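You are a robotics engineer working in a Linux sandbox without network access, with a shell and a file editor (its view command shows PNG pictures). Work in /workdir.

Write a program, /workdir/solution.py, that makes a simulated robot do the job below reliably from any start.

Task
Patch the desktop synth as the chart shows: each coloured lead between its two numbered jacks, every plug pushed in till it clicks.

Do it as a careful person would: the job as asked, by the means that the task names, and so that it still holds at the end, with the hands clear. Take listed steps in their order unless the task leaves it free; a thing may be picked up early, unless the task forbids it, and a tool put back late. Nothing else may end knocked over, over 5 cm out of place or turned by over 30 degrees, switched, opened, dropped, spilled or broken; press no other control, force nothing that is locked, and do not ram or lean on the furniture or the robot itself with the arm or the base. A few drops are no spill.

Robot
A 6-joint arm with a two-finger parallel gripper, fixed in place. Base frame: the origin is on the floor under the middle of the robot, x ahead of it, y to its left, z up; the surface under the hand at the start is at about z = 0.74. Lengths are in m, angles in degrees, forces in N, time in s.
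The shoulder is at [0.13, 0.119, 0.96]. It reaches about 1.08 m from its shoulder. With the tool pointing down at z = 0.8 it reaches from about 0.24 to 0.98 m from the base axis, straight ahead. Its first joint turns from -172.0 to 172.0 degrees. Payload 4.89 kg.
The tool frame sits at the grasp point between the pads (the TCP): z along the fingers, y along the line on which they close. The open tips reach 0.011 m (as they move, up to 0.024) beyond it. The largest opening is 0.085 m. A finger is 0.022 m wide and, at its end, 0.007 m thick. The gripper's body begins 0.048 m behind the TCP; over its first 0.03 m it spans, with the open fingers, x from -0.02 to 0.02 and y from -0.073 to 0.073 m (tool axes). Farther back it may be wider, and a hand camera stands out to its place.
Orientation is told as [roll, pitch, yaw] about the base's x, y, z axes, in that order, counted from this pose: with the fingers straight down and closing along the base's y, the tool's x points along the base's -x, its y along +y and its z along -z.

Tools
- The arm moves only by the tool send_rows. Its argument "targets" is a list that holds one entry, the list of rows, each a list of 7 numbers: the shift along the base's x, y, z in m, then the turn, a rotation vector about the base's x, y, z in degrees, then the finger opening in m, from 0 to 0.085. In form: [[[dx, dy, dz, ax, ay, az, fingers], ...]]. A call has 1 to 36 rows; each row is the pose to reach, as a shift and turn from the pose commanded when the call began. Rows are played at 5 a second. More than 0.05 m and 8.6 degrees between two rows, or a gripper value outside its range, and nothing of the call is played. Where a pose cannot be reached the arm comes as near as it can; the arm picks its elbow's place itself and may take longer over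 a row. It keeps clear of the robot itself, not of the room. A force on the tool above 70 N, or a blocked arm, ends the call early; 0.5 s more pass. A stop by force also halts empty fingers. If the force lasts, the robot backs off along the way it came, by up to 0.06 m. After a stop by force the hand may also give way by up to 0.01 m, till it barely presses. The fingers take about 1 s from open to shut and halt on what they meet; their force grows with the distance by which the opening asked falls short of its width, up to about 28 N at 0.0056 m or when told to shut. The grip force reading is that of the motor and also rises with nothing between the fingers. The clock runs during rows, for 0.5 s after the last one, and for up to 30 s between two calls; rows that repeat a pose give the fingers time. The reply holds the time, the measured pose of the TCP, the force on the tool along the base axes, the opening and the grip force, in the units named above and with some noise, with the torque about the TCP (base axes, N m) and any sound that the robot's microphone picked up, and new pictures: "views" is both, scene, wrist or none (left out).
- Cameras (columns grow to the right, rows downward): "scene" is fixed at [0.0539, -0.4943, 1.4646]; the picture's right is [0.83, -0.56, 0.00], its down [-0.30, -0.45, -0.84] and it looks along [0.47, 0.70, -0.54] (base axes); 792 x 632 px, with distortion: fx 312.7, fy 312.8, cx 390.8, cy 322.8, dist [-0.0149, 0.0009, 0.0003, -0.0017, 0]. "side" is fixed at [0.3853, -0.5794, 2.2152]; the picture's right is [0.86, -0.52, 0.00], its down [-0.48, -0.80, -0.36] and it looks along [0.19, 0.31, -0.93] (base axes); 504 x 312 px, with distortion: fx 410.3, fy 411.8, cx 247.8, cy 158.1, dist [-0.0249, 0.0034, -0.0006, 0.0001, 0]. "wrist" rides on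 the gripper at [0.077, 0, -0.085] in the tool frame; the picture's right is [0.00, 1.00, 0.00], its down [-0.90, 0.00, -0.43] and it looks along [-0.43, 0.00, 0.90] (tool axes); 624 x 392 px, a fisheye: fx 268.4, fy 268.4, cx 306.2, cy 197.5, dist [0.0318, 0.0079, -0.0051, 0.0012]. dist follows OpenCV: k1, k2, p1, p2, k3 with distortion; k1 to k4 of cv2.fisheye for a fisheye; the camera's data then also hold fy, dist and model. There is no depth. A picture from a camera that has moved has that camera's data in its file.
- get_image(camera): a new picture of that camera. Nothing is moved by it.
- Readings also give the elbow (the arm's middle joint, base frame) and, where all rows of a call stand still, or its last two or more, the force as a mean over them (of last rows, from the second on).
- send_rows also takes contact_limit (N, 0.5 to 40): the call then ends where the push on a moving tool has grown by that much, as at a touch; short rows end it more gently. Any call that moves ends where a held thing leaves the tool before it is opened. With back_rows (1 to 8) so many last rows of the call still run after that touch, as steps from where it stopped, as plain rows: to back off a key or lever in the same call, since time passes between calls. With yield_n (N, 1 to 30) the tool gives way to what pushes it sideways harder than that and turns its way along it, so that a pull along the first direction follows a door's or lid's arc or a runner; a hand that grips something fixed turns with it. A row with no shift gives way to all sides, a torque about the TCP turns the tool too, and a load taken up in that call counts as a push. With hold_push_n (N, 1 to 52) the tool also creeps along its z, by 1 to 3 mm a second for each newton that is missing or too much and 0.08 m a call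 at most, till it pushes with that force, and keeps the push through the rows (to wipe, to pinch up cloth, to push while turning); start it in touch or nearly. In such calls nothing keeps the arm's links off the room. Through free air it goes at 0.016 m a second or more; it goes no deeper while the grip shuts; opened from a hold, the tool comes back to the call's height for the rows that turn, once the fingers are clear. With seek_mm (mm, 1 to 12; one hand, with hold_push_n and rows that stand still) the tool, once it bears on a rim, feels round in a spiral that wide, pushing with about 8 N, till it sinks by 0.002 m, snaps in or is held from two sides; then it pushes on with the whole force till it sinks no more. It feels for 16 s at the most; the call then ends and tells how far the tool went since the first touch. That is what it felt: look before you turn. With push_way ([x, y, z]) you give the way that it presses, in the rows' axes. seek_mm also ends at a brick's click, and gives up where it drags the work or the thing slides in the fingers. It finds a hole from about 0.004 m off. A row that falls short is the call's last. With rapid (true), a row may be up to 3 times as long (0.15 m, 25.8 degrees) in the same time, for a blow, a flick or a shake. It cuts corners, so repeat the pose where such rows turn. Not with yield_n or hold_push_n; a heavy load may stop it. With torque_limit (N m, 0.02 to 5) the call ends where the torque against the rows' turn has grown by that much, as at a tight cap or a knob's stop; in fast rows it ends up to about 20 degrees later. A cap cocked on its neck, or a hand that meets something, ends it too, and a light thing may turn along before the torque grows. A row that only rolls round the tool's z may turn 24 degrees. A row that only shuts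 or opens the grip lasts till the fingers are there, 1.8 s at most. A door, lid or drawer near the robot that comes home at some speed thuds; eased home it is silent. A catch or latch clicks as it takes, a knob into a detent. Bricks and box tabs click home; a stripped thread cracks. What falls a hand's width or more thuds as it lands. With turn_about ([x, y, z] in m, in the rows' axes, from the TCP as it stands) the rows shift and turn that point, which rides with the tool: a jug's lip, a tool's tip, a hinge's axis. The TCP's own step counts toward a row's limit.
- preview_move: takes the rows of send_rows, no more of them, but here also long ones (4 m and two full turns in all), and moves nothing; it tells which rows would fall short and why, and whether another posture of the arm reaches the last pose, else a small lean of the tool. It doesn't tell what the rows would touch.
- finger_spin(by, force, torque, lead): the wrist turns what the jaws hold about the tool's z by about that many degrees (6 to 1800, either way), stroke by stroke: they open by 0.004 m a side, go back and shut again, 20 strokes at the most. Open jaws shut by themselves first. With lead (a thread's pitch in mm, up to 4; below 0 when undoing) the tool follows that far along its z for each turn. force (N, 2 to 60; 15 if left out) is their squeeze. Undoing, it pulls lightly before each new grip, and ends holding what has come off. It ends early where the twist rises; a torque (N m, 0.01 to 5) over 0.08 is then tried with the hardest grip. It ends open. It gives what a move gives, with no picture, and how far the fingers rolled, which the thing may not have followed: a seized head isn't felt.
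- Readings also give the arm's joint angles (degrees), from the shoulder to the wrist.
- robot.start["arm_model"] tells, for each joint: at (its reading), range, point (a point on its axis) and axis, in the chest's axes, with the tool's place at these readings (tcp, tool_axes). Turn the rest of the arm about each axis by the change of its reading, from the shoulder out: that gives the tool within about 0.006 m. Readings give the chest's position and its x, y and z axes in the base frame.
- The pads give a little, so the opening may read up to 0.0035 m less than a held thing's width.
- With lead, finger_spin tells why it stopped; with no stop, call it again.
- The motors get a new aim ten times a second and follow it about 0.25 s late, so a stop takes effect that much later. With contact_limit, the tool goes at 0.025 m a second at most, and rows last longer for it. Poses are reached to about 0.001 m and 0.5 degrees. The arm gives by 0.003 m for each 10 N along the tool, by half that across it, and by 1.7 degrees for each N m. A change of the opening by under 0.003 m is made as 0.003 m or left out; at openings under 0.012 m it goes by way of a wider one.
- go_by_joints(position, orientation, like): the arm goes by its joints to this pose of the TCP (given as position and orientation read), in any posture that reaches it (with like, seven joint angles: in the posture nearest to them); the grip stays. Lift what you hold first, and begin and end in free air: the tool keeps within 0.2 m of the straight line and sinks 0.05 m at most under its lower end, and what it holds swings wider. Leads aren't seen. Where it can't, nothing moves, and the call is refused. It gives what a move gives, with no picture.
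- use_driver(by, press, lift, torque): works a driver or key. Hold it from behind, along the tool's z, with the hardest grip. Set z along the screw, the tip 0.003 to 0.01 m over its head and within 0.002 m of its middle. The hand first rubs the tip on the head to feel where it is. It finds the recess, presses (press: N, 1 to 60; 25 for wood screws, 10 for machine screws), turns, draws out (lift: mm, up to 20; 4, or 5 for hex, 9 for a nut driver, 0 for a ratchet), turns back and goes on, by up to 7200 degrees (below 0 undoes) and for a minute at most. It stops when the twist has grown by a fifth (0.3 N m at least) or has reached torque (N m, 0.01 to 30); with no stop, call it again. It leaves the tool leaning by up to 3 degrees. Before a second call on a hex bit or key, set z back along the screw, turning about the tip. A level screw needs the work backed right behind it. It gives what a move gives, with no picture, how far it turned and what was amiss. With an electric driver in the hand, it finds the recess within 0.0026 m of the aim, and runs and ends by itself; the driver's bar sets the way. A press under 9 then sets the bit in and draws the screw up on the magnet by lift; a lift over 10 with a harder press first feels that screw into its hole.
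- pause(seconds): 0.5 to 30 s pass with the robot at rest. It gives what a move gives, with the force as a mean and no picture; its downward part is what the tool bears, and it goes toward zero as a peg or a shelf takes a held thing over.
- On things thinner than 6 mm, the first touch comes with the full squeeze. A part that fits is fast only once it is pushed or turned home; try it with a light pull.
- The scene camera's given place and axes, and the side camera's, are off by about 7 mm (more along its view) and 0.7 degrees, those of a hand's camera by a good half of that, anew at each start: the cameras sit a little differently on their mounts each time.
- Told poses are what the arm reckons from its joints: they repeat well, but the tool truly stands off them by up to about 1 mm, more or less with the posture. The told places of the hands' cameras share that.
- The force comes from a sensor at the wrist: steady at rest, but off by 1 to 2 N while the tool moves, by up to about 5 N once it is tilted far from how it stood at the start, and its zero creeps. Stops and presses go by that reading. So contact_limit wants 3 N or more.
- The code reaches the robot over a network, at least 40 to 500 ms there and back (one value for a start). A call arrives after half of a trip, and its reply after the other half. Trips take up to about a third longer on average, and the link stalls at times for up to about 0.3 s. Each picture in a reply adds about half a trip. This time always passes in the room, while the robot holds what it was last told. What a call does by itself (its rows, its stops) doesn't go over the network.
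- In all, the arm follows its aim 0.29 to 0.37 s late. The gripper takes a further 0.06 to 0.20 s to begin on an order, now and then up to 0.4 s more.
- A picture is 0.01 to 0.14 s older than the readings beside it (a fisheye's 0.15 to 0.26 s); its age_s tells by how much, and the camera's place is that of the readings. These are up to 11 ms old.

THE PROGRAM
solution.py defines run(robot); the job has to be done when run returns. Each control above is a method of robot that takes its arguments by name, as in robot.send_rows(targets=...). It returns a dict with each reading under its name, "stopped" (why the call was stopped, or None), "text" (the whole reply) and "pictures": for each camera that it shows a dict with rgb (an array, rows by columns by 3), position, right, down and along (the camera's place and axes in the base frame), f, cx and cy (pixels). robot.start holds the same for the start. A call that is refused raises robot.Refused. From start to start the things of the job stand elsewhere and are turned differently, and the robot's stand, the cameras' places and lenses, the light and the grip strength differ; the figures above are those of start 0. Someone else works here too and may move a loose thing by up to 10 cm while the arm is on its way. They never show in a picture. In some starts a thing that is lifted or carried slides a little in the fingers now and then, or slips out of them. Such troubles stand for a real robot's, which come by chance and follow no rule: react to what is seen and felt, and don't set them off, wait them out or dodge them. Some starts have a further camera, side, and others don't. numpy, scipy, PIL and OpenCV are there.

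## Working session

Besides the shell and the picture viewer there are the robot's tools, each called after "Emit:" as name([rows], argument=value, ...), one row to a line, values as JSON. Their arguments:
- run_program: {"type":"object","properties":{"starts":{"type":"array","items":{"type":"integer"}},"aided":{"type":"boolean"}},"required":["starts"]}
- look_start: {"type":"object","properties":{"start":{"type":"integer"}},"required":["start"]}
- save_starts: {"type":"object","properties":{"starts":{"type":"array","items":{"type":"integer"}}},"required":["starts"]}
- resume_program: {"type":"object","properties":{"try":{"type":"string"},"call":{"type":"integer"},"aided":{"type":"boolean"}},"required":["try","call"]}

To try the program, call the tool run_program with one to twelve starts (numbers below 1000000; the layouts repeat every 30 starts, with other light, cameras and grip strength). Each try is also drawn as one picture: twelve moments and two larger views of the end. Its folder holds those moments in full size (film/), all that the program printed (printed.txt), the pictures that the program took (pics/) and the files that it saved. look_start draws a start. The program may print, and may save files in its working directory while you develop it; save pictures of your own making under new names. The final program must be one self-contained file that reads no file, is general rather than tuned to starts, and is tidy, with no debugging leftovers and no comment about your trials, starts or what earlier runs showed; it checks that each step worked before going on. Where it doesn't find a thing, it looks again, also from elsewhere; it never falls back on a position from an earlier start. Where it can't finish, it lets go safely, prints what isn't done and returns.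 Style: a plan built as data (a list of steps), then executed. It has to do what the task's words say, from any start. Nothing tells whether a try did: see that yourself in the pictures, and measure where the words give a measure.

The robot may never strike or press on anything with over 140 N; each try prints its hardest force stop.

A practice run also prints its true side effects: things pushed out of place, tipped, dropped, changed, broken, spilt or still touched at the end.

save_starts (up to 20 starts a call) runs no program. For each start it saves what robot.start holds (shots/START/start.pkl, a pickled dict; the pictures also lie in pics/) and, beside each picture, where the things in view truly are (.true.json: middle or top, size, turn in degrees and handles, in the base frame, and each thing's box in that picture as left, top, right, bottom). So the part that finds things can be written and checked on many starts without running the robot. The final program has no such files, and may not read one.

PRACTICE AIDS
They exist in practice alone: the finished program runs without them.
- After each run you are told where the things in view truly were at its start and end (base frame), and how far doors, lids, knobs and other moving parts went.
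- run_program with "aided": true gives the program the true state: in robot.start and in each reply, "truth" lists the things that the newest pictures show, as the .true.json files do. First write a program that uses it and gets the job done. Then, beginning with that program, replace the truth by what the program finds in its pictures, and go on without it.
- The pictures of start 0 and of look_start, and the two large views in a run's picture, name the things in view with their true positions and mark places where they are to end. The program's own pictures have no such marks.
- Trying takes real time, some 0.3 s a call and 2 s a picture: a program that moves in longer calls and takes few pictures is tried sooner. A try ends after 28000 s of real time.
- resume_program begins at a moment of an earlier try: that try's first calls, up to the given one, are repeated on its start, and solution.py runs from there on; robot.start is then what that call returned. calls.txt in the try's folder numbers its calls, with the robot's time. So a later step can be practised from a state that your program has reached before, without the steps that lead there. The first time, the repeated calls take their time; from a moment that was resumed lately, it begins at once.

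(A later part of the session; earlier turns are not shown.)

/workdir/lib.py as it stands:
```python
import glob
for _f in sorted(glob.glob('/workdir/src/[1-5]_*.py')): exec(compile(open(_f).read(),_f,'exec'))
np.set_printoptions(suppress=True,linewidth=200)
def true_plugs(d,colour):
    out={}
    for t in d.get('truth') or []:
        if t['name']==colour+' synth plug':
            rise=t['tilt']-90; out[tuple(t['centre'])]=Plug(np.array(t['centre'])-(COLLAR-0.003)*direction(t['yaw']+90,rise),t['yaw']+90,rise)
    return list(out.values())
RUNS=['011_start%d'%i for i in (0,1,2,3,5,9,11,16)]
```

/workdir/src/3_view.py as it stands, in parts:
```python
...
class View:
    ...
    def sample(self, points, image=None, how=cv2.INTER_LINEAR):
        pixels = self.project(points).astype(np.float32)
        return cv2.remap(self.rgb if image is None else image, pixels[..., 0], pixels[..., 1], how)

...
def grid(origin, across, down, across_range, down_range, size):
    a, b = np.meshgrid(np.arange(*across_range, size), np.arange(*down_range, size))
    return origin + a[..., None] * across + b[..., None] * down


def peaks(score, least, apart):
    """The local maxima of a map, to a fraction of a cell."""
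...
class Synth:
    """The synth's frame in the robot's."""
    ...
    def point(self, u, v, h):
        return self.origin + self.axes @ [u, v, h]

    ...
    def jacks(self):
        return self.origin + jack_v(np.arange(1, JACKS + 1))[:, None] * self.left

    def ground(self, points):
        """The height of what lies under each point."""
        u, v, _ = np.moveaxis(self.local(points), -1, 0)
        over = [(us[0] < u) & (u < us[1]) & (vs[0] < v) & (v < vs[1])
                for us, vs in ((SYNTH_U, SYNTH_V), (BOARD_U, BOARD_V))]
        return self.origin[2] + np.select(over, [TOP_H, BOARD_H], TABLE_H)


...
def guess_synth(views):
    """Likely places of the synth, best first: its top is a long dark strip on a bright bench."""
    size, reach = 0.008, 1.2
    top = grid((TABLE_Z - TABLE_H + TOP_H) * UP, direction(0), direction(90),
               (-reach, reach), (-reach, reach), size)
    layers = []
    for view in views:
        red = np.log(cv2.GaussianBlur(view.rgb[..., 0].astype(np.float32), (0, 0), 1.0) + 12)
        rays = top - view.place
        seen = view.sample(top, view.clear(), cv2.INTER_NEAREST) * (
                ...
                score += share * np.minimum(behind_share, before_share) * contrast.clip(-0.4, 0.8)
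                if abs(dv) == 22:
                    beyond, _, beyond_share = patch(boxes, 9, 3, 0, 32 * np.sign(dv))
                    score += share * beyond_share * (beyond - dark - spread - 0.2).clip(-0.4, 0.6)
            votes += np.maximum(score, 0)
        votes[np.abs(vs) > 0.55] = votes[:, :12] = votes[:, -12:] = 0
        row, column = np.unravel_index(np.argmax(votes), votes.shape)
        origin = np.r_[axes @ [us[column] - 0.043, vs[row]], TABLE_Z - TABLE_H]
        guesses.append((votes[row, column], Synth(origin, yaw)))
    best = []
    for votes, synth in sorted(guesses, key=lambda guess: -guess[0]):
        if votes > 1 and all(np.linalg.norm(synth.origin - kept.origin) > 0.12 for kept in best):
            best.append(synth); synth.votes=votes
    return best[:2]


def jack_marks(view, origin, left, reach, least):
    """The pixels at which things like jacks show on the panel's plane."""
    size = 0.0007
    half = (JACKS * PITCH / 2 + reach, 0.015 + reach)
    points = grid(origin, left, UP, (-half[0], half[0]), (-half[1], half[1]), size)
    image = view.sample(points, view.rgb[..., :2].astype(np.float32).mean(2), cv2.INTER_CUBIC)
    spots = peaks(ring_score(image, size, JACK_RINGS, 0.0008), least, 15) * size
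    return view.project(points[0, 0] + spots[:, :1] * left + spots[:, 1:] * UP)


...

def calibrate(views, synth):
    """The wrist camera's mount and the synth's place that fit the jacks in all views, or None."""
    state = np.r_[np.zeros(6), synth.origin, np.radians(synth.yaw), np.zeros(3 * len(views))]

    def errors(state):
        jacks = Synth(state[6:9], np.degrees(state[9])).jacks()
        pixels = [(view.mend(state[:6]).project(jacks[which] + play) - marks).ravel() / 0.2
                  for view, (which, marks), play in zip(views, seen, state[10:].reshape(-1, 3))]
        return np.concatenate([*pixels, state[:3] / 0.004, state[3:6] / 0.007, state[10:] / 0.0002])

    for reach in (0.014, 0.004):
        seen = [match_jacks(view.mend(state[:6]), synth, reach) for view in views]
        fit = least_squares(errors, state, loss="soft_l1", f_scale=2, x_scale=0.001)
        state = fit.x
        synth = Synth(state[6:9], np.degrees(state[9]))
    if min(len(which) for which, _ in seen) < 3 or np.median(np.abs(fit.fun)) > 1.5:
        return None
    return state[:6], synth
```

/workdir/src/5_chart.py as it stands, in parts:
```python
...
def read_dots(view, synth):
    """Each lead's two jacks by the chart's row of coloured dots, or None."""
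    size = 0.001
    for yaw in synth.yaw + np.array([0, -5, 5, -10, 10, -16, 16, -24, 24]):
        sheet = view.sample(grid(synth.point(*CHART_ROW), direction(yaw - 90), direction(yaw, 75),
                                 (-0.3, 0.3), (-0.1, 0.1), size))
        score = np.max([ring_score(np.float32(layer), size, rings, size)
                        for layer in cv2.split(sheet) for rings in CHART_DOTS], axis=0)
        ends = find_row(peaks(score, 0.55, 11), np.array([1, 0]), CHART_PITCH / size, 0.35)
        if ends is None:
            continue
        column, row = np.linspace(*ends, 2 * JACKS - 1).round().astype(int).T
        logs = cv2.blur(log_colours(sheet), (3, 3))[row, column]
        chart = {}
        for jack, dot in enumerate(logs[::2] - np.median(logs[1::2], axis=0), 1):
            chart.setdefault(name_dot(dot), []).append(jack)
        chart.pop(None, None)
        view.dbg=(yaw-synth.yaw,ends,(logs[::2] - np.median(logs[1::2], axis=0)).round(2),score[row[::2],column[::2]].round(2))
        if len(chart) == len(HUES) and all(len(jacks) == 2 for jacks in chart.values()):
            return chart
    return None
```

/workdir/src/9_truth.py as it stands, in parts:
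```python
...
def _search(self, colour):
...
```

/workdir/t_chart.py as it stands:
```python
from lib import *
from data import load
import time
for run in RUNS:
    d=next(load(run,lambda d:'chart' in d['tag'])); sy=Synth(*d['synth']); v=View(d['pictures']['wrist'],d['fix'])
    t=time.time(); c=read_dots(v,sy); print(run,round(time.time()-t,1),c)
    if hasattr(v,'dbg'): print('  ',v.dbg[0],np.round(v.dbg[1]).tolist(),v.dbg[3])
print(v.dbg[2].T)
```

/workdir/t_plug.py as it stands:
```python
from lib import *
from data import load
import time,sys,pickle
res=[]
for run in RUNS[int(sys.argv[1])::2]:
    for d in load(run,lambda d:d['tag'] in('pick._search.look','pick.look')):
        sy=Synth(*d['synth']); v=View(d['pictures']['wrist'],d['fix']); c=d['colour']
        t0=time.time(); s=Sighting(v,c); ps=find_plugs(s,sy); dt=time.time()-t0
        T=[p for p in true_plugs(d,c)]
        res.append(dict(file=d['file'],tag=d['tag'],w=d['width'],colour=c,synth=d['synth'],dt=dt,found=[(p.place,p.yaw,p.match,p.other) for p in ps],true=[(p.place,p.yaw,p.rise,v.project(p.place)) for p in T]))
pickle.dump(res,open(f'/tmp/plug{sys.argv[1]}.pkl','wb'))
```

View /workdir/v/a.png

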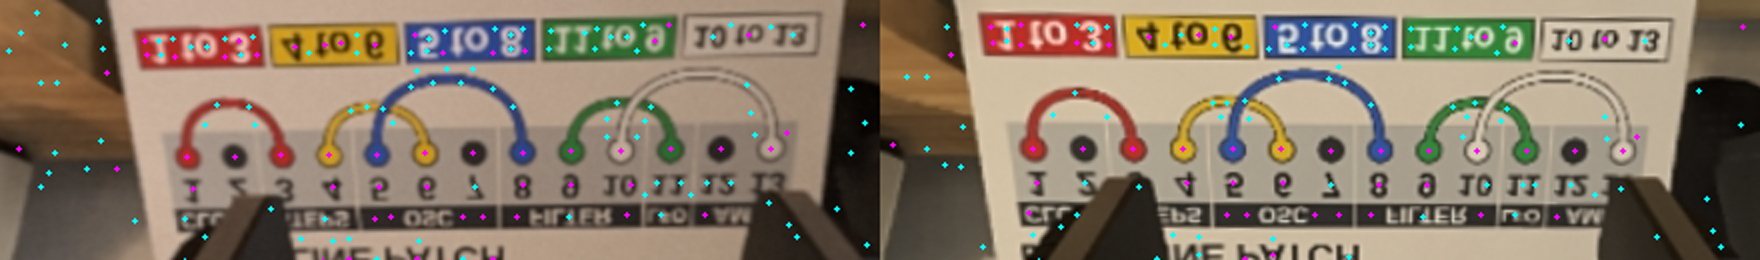

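```bash
cd /workdir; python3 - <<'EOF'
s=open('/workdir/src/5_chart.py').read()
s=s.replace("synth.yaw + np.array([0, -5, 5, -10, 10, -16, 16, -24, 24])","synth.yaw + np.array(sorted(range(-24, 25, 2), key=abs))")
open('/workdir/src/5_chart.py','w').write(s)
EOF
python3 t_chart.py | grep 011; sed -i '/view.dbg/d' src/5_chart.py
cat > src/1_head.py <<'EOF'
"""Patch the desktop synth as its chart shows.

Each lead is lifted by one plug and laid out in front of the panel.  That plug is pushed into its
jack, and the other is then picked off the bench for the second jack.

Places on the bench are told in the synth's frame: the origin is the middle jack, u points into
the panel, v to the left along it and h up.  A hand pose is [x, y, z, yaw, tilt, roll] of the spot
between the fingertips where a plug is held.  Lengths are in metres and angles in degrees.
"""
from collections import Counter
from dataclasses import dataclass, replace
from itertools import product

import cv2
import numpy as np
from scipy.optimize import least_squares, minimize
from scipy.spatial.transform import Rotation

UP = np.array([0.0, 0.0, 1.0])
FINGERS_DOWN = np.diag([-1.0, 1.0, -1.0])

# The synth, its board and the bench.
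JACKS = 13
PITCH = 0.034
JACK_RINGS = [(0.0036, 0.1), (0.0079, 0.8), (0.0105, 0.2), (0.0125, 1.0)]  # radius, brightness
BENCH_Z = 0.74
BENCH_H, BOARD_H, TOP_H = -0.060, -0.045, 0.087
SYNTH_U, SYNTH_V = (-0.011, 0.080), (-0.236, 0.236)
BOARD_U, BOARD_V = (-0.040, 0.305), (-0.412, 0.495)
BENCH_U, BENCH_V = (-0.230, 0.320), (-0.470, 0.550)
OBSTACLES = [(SYNTH_U, SYNTH_V, TOP_H), (BOARD_U, BOARD_V, BOARD_H),
             ((0.31, 0.60), (0.06, 0.52), 0.21),  # the chart
             ((-0.40, 0.60), (0.52, 0.90), 0.10),  # the furniture beside the bench
             ((-0.40, 0.60), (-0.90, -0.48), 0.11)]

# The chart, which stands behind the board and has a row of dots for the jacks.
CHART_ROW = (0.37, 0.29, 0.13)
CHART_PITCH = 0.025
CHART_DOTS = ([(0.0062, 0.0), (0.0100, 1.0)], [(0.0053, 1.0), (0.0068, 0.0), (0.0095, 0.6)])

# A plug, measured along its axis from the spot where it is held.
RADIUS = 0.007
COLLAR, PIN = 0.022, 0.030
BODY_PROFILE = [(-0.036, 0.002), (-0.0145, 0.002), (-0.014, 0.0034), (-0.0075, 0.0034),
                (-0.004, RADIUS), (0.020, RADIUS)]  # place, radius
METAL_PROFILE = [(0.020, RADIUS), (COLLAR, RADIUS), (0.0225, 0.0032), (0.051, 0.0032)]

# Colours, as the logarithms of red and of blue over green; a lead's are told against the wood's.
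WOOD = (0.19, -0.35)
HUES = {"red": (1.0, 0.18), "yellow": (0.03, -1.1), "blue": (-0.56, 0.95),
        "green": (-0.97, -0.35), "white": (-0.125, 0.26)}

# The arm and its hand.
SHOULDER = np.array([0.06, 0.0, 0.96])
ARM_OFFSET, WRIST_OFFSET, WRIST_LENGTH = 0.1333, 0.0997, 0.242
ARM_SPAN = (0.151, 0.817)
HOLD_DEPTH = 0.020  # from the TCP to the held plug's axis
HAND_SECTIONS = [(-0.004, 0.011, 0.021), (0.030, 0.012, 0.028), (0.042, 0.020, 0.047),
                 (0.090, 0.022, 0.066), (0.110, 0.040, 0.052), (0.200, 0.045, 0.045)]  # up, half sizes
CAMERA_BOX = [(-0.105, -0.065), (-0.020, 0.020), (0.100, 0.140)]
TILT = 10.0  # leaning back keeps the fingers off the knobs
OPEN, AJAR, SHUT = 0.028, 0.022, 0.0


class Setback(Exception):
    """A step did not work out, and the plan has to be made anew."""


def turn(axis, degrees):
    return Rotation.from_euler(axis, degrees, degrees=True).as_matrix()


def wrap(angle, middle=0.0):
    return (angle - middle + 180.0) % 360.0 - 180.0 + middle


def direction(yaw, rise=0.0):
    yaw, rise = np.radians(yaw), np.radians(rise)
    return np.array([np.cos(yaw) * np.cos(rise), np.sin(yaw) * np.cos(rise), np.sin(rise)])


def bearing(vector):
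    return np.degrees(np.arctan2(vector[1], vector[0]))


def shifted(pose, shift):
    return np.r_[pose[:3] + shift, pose[3:]]


EOF
cat > src/2_arm.py <<'EOF'
# ---------------------------------------------------------------- the arm

def hand_axes(pose):
    """The ways ahead, to the left and up along the hand."""
    return turn("ZYX", [pose[3], -pose[4], pose[5]])


def tool_frame(pose):
    """The TCP's place and axes at a hand pose."""
    axes = hand_axes(pose) @ FINGERS_DOWN
    return pose[:3] - HOLD_DEPTH * axes[:, 2], axes


def hand_points():
    """Points all over the hand, in its own axes."""
    heights, longs, wides = np.transpose(HAND_SECTIONS)
    body = [(x * np.interp(z, heights, longs), y * np.interp(z, heights, wides), z)
            for z in np.union1d(heights, np.arange(0, heights[-1], 0.01))
            for x, y in product((-1, 0, 1), np.linspace(-1, 1, 7))]
    return np.array(body + list(product(*CAMERA_BOX)))


HAND = hand_points()


def posture(pose):
    """The first joint's angle at a hand pose, and how far inside the arm's reach the pose lies."""
    up = hand_axes(pose)[:, 2]
    wrist = pose[:3] + (HOLD_DEPTH + WRIST_LENGTH) * up - SHOULDER
    radius = np.hypot(*wrist[:2])
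    swing = bearing(wrist) - np.degrees(np.arcsin(min(ARM_OFFSET / radius, 1)))
    side = direction(swing + 90)
    back = np.cross(up, side)
    span = np.linalg.norm(wrist - ARM_OFFSET * side + WRIST_OFFSET * back / np.linalg.norm(back))
    return swing, min(span - ARM_SPAN[0], ARM_SPAN[1] - span, radius - 1.5 * ARM_OFFSET)


def slack(pose):
    return posture(pose)[1]


def unwound(pose):
    """The pose with its yaw inside the range of the wrist's last joint."""
    swing = posture(pose)[0]
    return np.r_[pose[:3], swing + np.clip(wrap(pose[3] - swing), -165, 165), pose[4:]]


def leant(pose):
    """The pose with the hand leaning just enough to bring it into reach."""
    lean = np.zeros(6)
    for _ in range(4):
        now = slack(pose + lean)
        if now > 0.0059:
            break
        slope = np.array([slack(pose + lean + nudge) for nudge in np.eye(6)[4:]]) - now
        lean[4:] += (0.006 - now) * slope / (slope @ slope + 1e-9)
        lean *= 35 / max(np.linalg.norm(lean), 35)
    return pose + lean


def steps_between(start, goal, step):
    """The poses, one for each row, that lead from a start to a goal."""
    fine = np.array([start] + [leant(pose) for pose in np.linspace(start, goal, 21)[1:]])
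    change = np.diff(fine, axis=0)
    spin = np.linalg.norm(change[:, 3:], axis=1)
    length = np.linalg.norm(change[:, :3], axis=1) + HOLD_DEPTH * np.radians(spin)
    rows = np.r_[0, np.cumsum(np.maximum(length / step, spin / 7) + 1e-9)]
    marks = np.linspace(0, rows[-1], int(np.ceil(rows[-1])) + 1)[1:]
    return list(np.transpose([np.interp(marks, rows, column) for column in fine.T]))


class Arm:
    """Moves the hand through poses and keeps track of the pose last commanded."""

    def __init__(self, robot):
        self.robot = robot
        self.reply = robot.start
        self.opening = min(robot.start["width"], 0.085)
        self.aim = self.pose
        self.clicks = 0

    @property
    def pose(self):
        rotation = Rotation.from_euler("xyz", self.reply["orientation"], degrees=True)
        yaw, pitch, roll = rotation.as_euler("ZYX", degrees=True)
        joints = self.reply["joint angles"]
        place = self.reply["position"] + HOLD_DEPTH * rotation.apply(-UP)
        return np.r_[place, wrap(yaw, joints[0] - joints[-1]), -pitch, roll]

    @property
    def holds_plug(self):
        return self.opening == SHUT and 0.0105 < self.reply["width"] < 0.0165

    @property
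    def holds_something(self):
        return self.opening == SHUT and self.reply["width"] > 0.001

    def rows(self, poses):
        start, start_axes = tool_frame(self.aim)
        rows = []
        for place, axes in map(tool_frame, poses):
            spin = Rotation.from_matrix(axes @ start_axes.T).as_rotvec(degrees=True)
            rows.append([*map(float, place - start), *map(float, spin), float(self.opening)])
        return [rows]

    def move(self, *way, opening=None, step=0.045, ease=1, rest=0, views="none", **options):
        """Go through the poses, and tell whether the hand got to the end unhindered.

        Averaging over `ease` rows keeps a hanging lead from swinging; `rest` rows stand still.
        """
        if opening is not None:
            self.opening = opening
        poses = [self.aim]
        for goal in way:
            poses += steps_between(poses[-1], goal, step)
        padded = [poses[0]] * (ease - 1) + poses[1:] + [poses[-1]] * (ease - 1 + rest)
        poses = [np.mean(padded[k:k + ease], axis=0) for k in range(len(padded) - ease + 1)]
        while poses:
            count = 1
            while count < min(36, len(poses)) and abs(poses[count][3] - self.aim[3]) < 150:
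                count += 1
            part, poses = poses[:count], poses[count:]
            self.reply = self.robot.send_rows(
                targets=self.rows(part), views="none" if poses else views, **options)
            self.clicks += "snap" in str(self.reply.get("heard", ""))
            if self.reply["stopped"] or "out of reach" in self.reply["text"]:
                self.aim = self.pose
                return False
            self.aim = part[-1]
        if rest and not options:
            self.aim = (self.aim + self.pose) / 2
        return True

    def grip(self, opening):
        self.move(self.aim, opening=opening, rest=2)


EOF
python3 - <<'EOF'
s=open('/workdir/src/3_view.py').read()
s=s.replace("TABLE_Z","BENCH_Z").replace("TABLE_H","BENCH_H")
s=s.replace('"""Likely places of the synth, best first: its top is a long dark strip on a bright bench."""','"""The likeliest place of the synth and its score: the top is a long dark strip on the bench."""')
a=s.index("    best = []\n"); b=s.index("def jack_marks")
s=s[:a]+"    return max(guesses, key=lambda guess: guess[1])\n\n\n"+s[b:]
s=s.replace("guesses.append((votes[row, column], Synth(origin, yaw)))","guesses.append((Synth(origin, yaw), votes[row, column]))")
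s=s.replace('''def calibrate(views, synth):
    """The wrist camera's mount and the synth's place that fit the jacks in all views, or None."""''','''def calibrate(views, synth, height=None):
    """The wrist camera's mount and the synth's place that fit the jacks in all views, or None.

    `height` is that of the jacks, where it has been felt.
    """''')
s=s.replace('''        return np.concatenate([*pixels, state[:3] / 0.004, state[3:6] / 0.007, state[10:] / 0.0002])
''','''        felt = [] if height is None else [(state[8] - height) / 0.0002]
        return np.r_[(*pixels, felt, state[:3] / 0.004, state[3:6] / 0.007, state[10:] / 0.0002)]
''')
open('/workdir/src/3_view.py','w').write(s)
EOF
cat > src/4_plugs.py <<'EOF'
# ---------------------------------------------------------------- the plugs

@dataclass
class Plug:
    place: np.ndarray  # the spot on its axis where it is to be held
    yaw: float  # the way its pin points
    match: float = 0.0

    @property
    def axis(self):
        return direction(self.yaw)


def log_colours(rgb):
    """Each pixel's red and blue against its green, and its brightness, as logarithms."""
    logs = np.log(cv2.GaussianBlur(rgb.astype(np.float32), (0, 0), 0.7) + 6)
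    return np.dstack([logs[..., 0] - logs[..., 1], logs[..., 2] - logs[..., 1], logs.mean(2)])


def tint(view, colour):
    """How much each pixel has of a lead's colour, from 0 for the bench's wood to about 1."""
    logs, clear = log_colours(view.rgb), view.clear()
    lit, wood = logs[(logs[..., 2] > 3.5) & (clear > 0)], np.array([*WOOD, 0.0])
    for share in (0.5, 0.35, 0.25):
        apart = np.hypot(*((lit - wood)[:, :2] * [1.5, 1]).T)
        wood = np.median(lit[apart <= np.quantile(apart, share)], axis=0)
    logs, hue = logs - wood, np.array(HUES[colour])
    along = logs[..., :2] @ hue / (hue @ hue)
    across = logs[..., :2] @ [-hue[1], hue[0]] / np.linalg.norm(hue)
    leeway = 0.12 + 0.3 * np.linalg.norm(hue) * along.clip(0, 2)
    pure = np.exp(-(across / leeway) ** 4) * ((logs[..., 2] + 2.0) / 0.5).clip(0, 1)
    if colour == "white":
        pure *= (3 - along).clip(0, 1) * ((logs[..., 2] + 0.7) / 0.4).clip(0, 1)
    return np.float32(along.clip(0, 1.1) * pure * clear)


class Sighting:
    """One colour in one picture, to be compared with a plug's outline up to a place along it."""

    CELL = 0.001

    def __init__(self, view, colour, front=0.066):
        self.view, self.tint = view, tint(view, colour)
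        self.parts = [(METAL_PROFILE, 0.8 * (colour == "white")), (BODY_PROFILE, 1.0)]
        self.along = np.arange(-0.030, front, self.CELL)[:, None]
        self.across = np.arange(-14, 15) * self.CELL

    def outline(self, plug):
        """What the tint round a plug should look like from the camera."""
        offset = plug.place - self.view.place
        distance = np.linalg.norm(np.cross(offset, plug.axis))
        pattern = np.zeros((len(self.along), len(self.across)), np.float32)
        for profile, share in self.parts:
            places, radii = np.transpose(profile)
            discs = np.arange(places[0], places[-1] + 1e-6, self.CELL / 2)
            slant = np.maximum(np.abs(discs + offset @ plug.axis) / distance, 0.06)
            half = np.interp(discs, places, radii) ** 2 - ((self.along - discs) / slant) ** 2
            half = np.sqrt(half.max(1, keepdims=True).clip(0))
            inside = ((half - np.abs(self.across)) / self.CELL + 0.5).clip(0, 1) * (half > 0)
            pattern += (share - pattern) * inside
        pixel = np.linalg.norm(offset) / self.view.focal[0]
        pattern = cv2.GaussianBlur(pattern, (0, 0), 1.1 * pixel / self.CELL)
        return (pattern - pattern.mean()) / pattern.std()

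    def match(self, plug, outline):
        """How well the picture shows that outline at a plug, up to 1."""
        side = np.cross(plug.axis, plug.place - self.view.place)
        side /= np.linalg.norm(side)
        seen = self.view.sample(
            plug.place + self.along[..., None] * plug.axis + self.across[:, None] * side, self.tint)
        return (seen * outline).mean() / np.sqrt(seen.var() + 0.003)

    def fit(self, plug, *ways):
        """Move a plug to its best match; each way is a small shift and a turn that it may make."""
        def moved(steps):
            change = steps @ np.array(ways)
            return Plug(plug.place + change[:3], plug.yaw + change[3])

        outline, simplex = self.outline(plug), np.eye(len(ways) + 1)[:, 1:]
        best = minimize(lambda steps: -self.match(moved(steps), outline), simplex[0],
                        method="Nelder-Mead", options={"initial_simplex": simplex, "xatol": 0.04})
        return replace(moved(best.x), match=-best.fun)

    def cable(self, plug):
        """How plainly a cable runs on from a plug's back, from 0 to 1."""
        fan = direction(plug.yaw + 180 + np.arange(-50, 51.0), np.zeros(101)).T
        arcs = plug.place - 0.014 * plug.axis + np.arange(0.02, 0.055, 0.005)[:, None, None] * fan
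        return min(np.median(self.view.sample(arcs, self.tint).max(1)) / 0.6, 1)

    def loose_plugs(self, synth):
        """The plugs that seem to lie on the bench, the board or the synth."""
        size = 0.002
        floor = grid(synth.origin, synth.inward, synth.left, BENCH_U, BENCH_V, size)
        floor[..., 2] = synth.ground(floor) + RADIUS
        near = np.linalg.norm(floor - self.view.place, axis=-1) < 0.45
        image = self.view.sample(floor, self.tint) * near
        narrow, wide = (cv2.GaussianBlur(image, (0, 0), blur / size) for blur in (0.005, 0.012))
        column, row = peaks(narrow - wide, 0.08, 9).round().astype(int).T
        order = np.argsort((wide - narrow)[row, column])
        barrels = [spot for spot in floor[row, column][order] if synth.shows(spot, self.view.place)]
        plugs = []
        for barrel in barrels[:12]:
            tries = [Plug(barrel - 0.007 * direction(yaw), yaw) for yaw in range(0, 360, 12)]
            best = np.argmax([self.match(plug, self.outline(plug)) for plug in tries])
            fits = [self.fit(tries[k], [0.002, 0, 0, 0], [0, 0.002, 0, 0], [0, 0, 0, 4])
                    for k in (best, best - len(tries) // 2)]
            fits = [replace(plug, match=plug.match - 0.1 + 0.1 * self.cable(plug)) for plug in fits]
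            plugs.append(max(fits, key=lambda plug: plug.match))
        return sorted(plugs, key=lambda plug: -plug.match)

    def seated_plug(self, synth, jack):
        """How far the plug in a jack stands out from its seat, and how well it shows."""
        seat = synth.point(-COLLAR, jack_v(jack), 0)
        tries = [Plug(seat - gap * synth.inward, synth.yaw) for gap in np.arange(0, 0.025, 0.003)]
        best = max(tries, key=lambda plug: self.match(plug, self.outline(plug)))
        plug = self.fit(best, [*(0.001 * synth.inward), 0], [*(0.0005 * synth.left), 0])
        return (seat - plug.place) @ synth.inward, plug.match


EOF
python3 - <<'EOF'
s=open('/workdir/src/3_view.py').read()
s=s.replace('''BENCH_H)


def jack_v''','''BENCH_H)

    def shows(self, point, eye):
        """Whether a point can be seen past the synth."""
        ray = np.linspace(point, eye, 40)
        return bool(np.all(ray[:, 2] > self.ground(ray)))


def jack_v''')
open('/workdir/src/3_view.py','w').write(s)
s=open('/workdir/lib.py').read()
s=s.replace("rise=t['tilt']-90; out[tuple(t['centre'])]=Plug(np.array(t['centre'])-(COLLAR-0.003)*direction(t['yaw']+90,rise),t['yaw']+90,rise)","rise=t['tilt']-90; p=out[tuple(t['centre'])]=Plug(np.array(t['centre'])-(COLLAR-0.003)*direction(t['yaw']+90,rise),t['yaw']+90); p.rise=rise; p.centre=np.array(t['centre'])")
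open('/workdir/lib.py','w').write(s)
s=open('/workdir/t_plug.py').read()
s=s.replace("find_plugs(s,sy)","s.loose_plugs(sy)").replace("p.other","0").replace("d['tag'] in('pick._search.look','pick.look')","d['tag'] in('pick._search.look','pick.look') and d['width']>0.04 and not d['stopped']")
open('/workdir/t_plug.py','w').write(s)
EOF
(OMP_NUM_THREADS=1 python3 t_plug.py 0 & OMP_NUM_THREADS=1 python3 t_plug.py 1; wait); python3 t_plug_sum.py | grep -v "start2/.*green\|start11.*green" | cut -c1-250
```

```text
011_start0 0.1 {'red': [1, 3], 'yellow': [4, 6], 'blue': [5, 8], 'green': [9, 11], 'white': [10, 13]}
011_start1 0.1 {'red': [1, 3], 'yellow': [4, 6], 'blue': [5, 8], 'green': [9, 11], 'white': [10, 13]}
011_start2 0.1 {'red': [1, 3], 'yellow': [4, 6], 'blue': [5, 8], 'green': [9, 11], 'white': [10, 13]}
011_start3 0.1 {'red': [1, 3], 'yellow': [4, 6], 'blue': [5, 8], 'green': [9, 11], 'white': [10, 13]}
011_start5 0.1 {'red': [1, 3], 'yellow': [4, 6], 'blue': [5, 8], 'green': [9, 11], 'white': [10, 13]}
011_start9 0.2 {'red': [1, 3], 'yellow': [4, 6], 'blue': [5, 8], 'green': [9, 11], 'white': [10, 13]}
011_start11 0.1 {'red': [1, 3], 'yellow': [4, 6], 'blue': [5, 8], 'green': [9, 11], 'white': [10, 13]}
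011_start16 0.5 {'red': [1, 3], 'yellow': [4, 6], 'blue': [5, 8], 'green': [9, 11], 'white': [10, 13]}
dt 0.526098232520254 0.8366963863372803
BAD 011_start5/140.pkl survey green [-4.5  2.2  2.7] 0 0.95 0 rise 0 [389.  18.]
BAD 011_start5/142.pkl close green [4.3 0.  2.7] 0 0.94 0 rise 0 [306. 123.]
('close', 'blue') 14 med [ 1.54  0.81 -0.52 -0.29  0.96  0.96] sd [1.15 0.54 1.13 0.48] min [0.95 0.95]
('close', 'green') 16 med [ 0.75  0.55 -0.48  0.03  0.96  0.96] sd [1.18 0.82 1.32 0.29] min [0.93 0.93]
('close', 'red') 26 med [ 0.9   0.77  0.13 -0.08  0.94  0.94] sd [1.17 0.54 1.99 0.46] min [0.91 0.91]
('close', 'white') 21 med [ 1.23 -0.35  1.66 -0.45  0.94  0.94] sd [1.28 1.08 1.17 0.33] min [0.92 0.92]
('close', 'yellow') 15 med [-0.    1.08 -0.48 -0.17  0.95  0.95] sd [1.07 0.56 1.15 0.46] min [0.93 0.93]
('survey', 'blue') 18 med [ 1.18  0.36 -0.48 -0.44  0.97  0.97] sd [1.24 0.39 1.27 0.39] min [0.95 0.95]
('survey', 'green') 28 med [-1.29 -0.43  1.66  0.32  0.95  0.95] sd [ 7.38  2.44 82.72 46.3 ] min [0.57 0.57]
('survey', 'red') 38 med [ 1.45  0.48 -0.18  0.19  0.95  0.95] sd [1.32 1.05 1.76 0.52] min [0.92 0.92]
('survey', 'white') 21 med [ 1.38 -0.51  1.66 -0.33  0.94  0.94] sd [1.27 0.82 1.17 0.29] min [0.82 0.82]
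('survey', 'yellow') 18 med [ 0.04  0.66 -0.48  0.02  0.95  0.95] sd [1.34 0.55 1.27 0.7 ] min [0.93 0.93]
red [(np.float64(0.94), '011_start11/028.pkl', array([ -5., 249., -38.])), (np.float64(0.94), '011_start11/028.pkl', array([ -6., 249., -38.])), (np.float64(0.92), '011_start0/028.pkl', array([ -6., 249., -38.])), (np.float64(0.91), '011_start3/026.p
yellow [(np.float64(0.93), '011_start11/081.pkl', array([ -6., 147., -38.])), (np.float64(0.92), '011_start0/070.pkl', array([ -6., 147., -38.])), (np.float64(0.9), '011_start2/068.pkl', array([ -9., 147., -38.])), (np.float64(0.9), '011_start3/068.p
blue [(np.float64(0.94), '011_start11/129.pkl', array([ -5., 113., -38.])), (np.float64(0.92), '011_start0/112.pkl', array([ -6., 114., -38.])), (np.float64(0.91), '011_start2/110.pkl', array([ -8., 112., -38.])), (np.float64(0.91), '011_start5/102.p
green [(np.float64(0.96), '011_start2/160.pkl', array([-100., -220.,  -53.])), (np.float64(0.96), '011_start2/174.pkl', array([-100., -220.,  -53.])), (np.float64(0.96), '011_start2/188.pkl', array([-100., -220.,  -53.])), (np.float64(0.96), '011_sta
white [(np.float64(0.74), '011_start0/201.pkl', array([-11., -56., -38.])), (np.float64(0.74), '011_start1/227.pkl', array([-13., -57., -38.])), (np.float64(0.73), '011_start3/192.pkl', array([-16., -55., -38.])), (np.float64(0.69), '011_start3/193.p
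```

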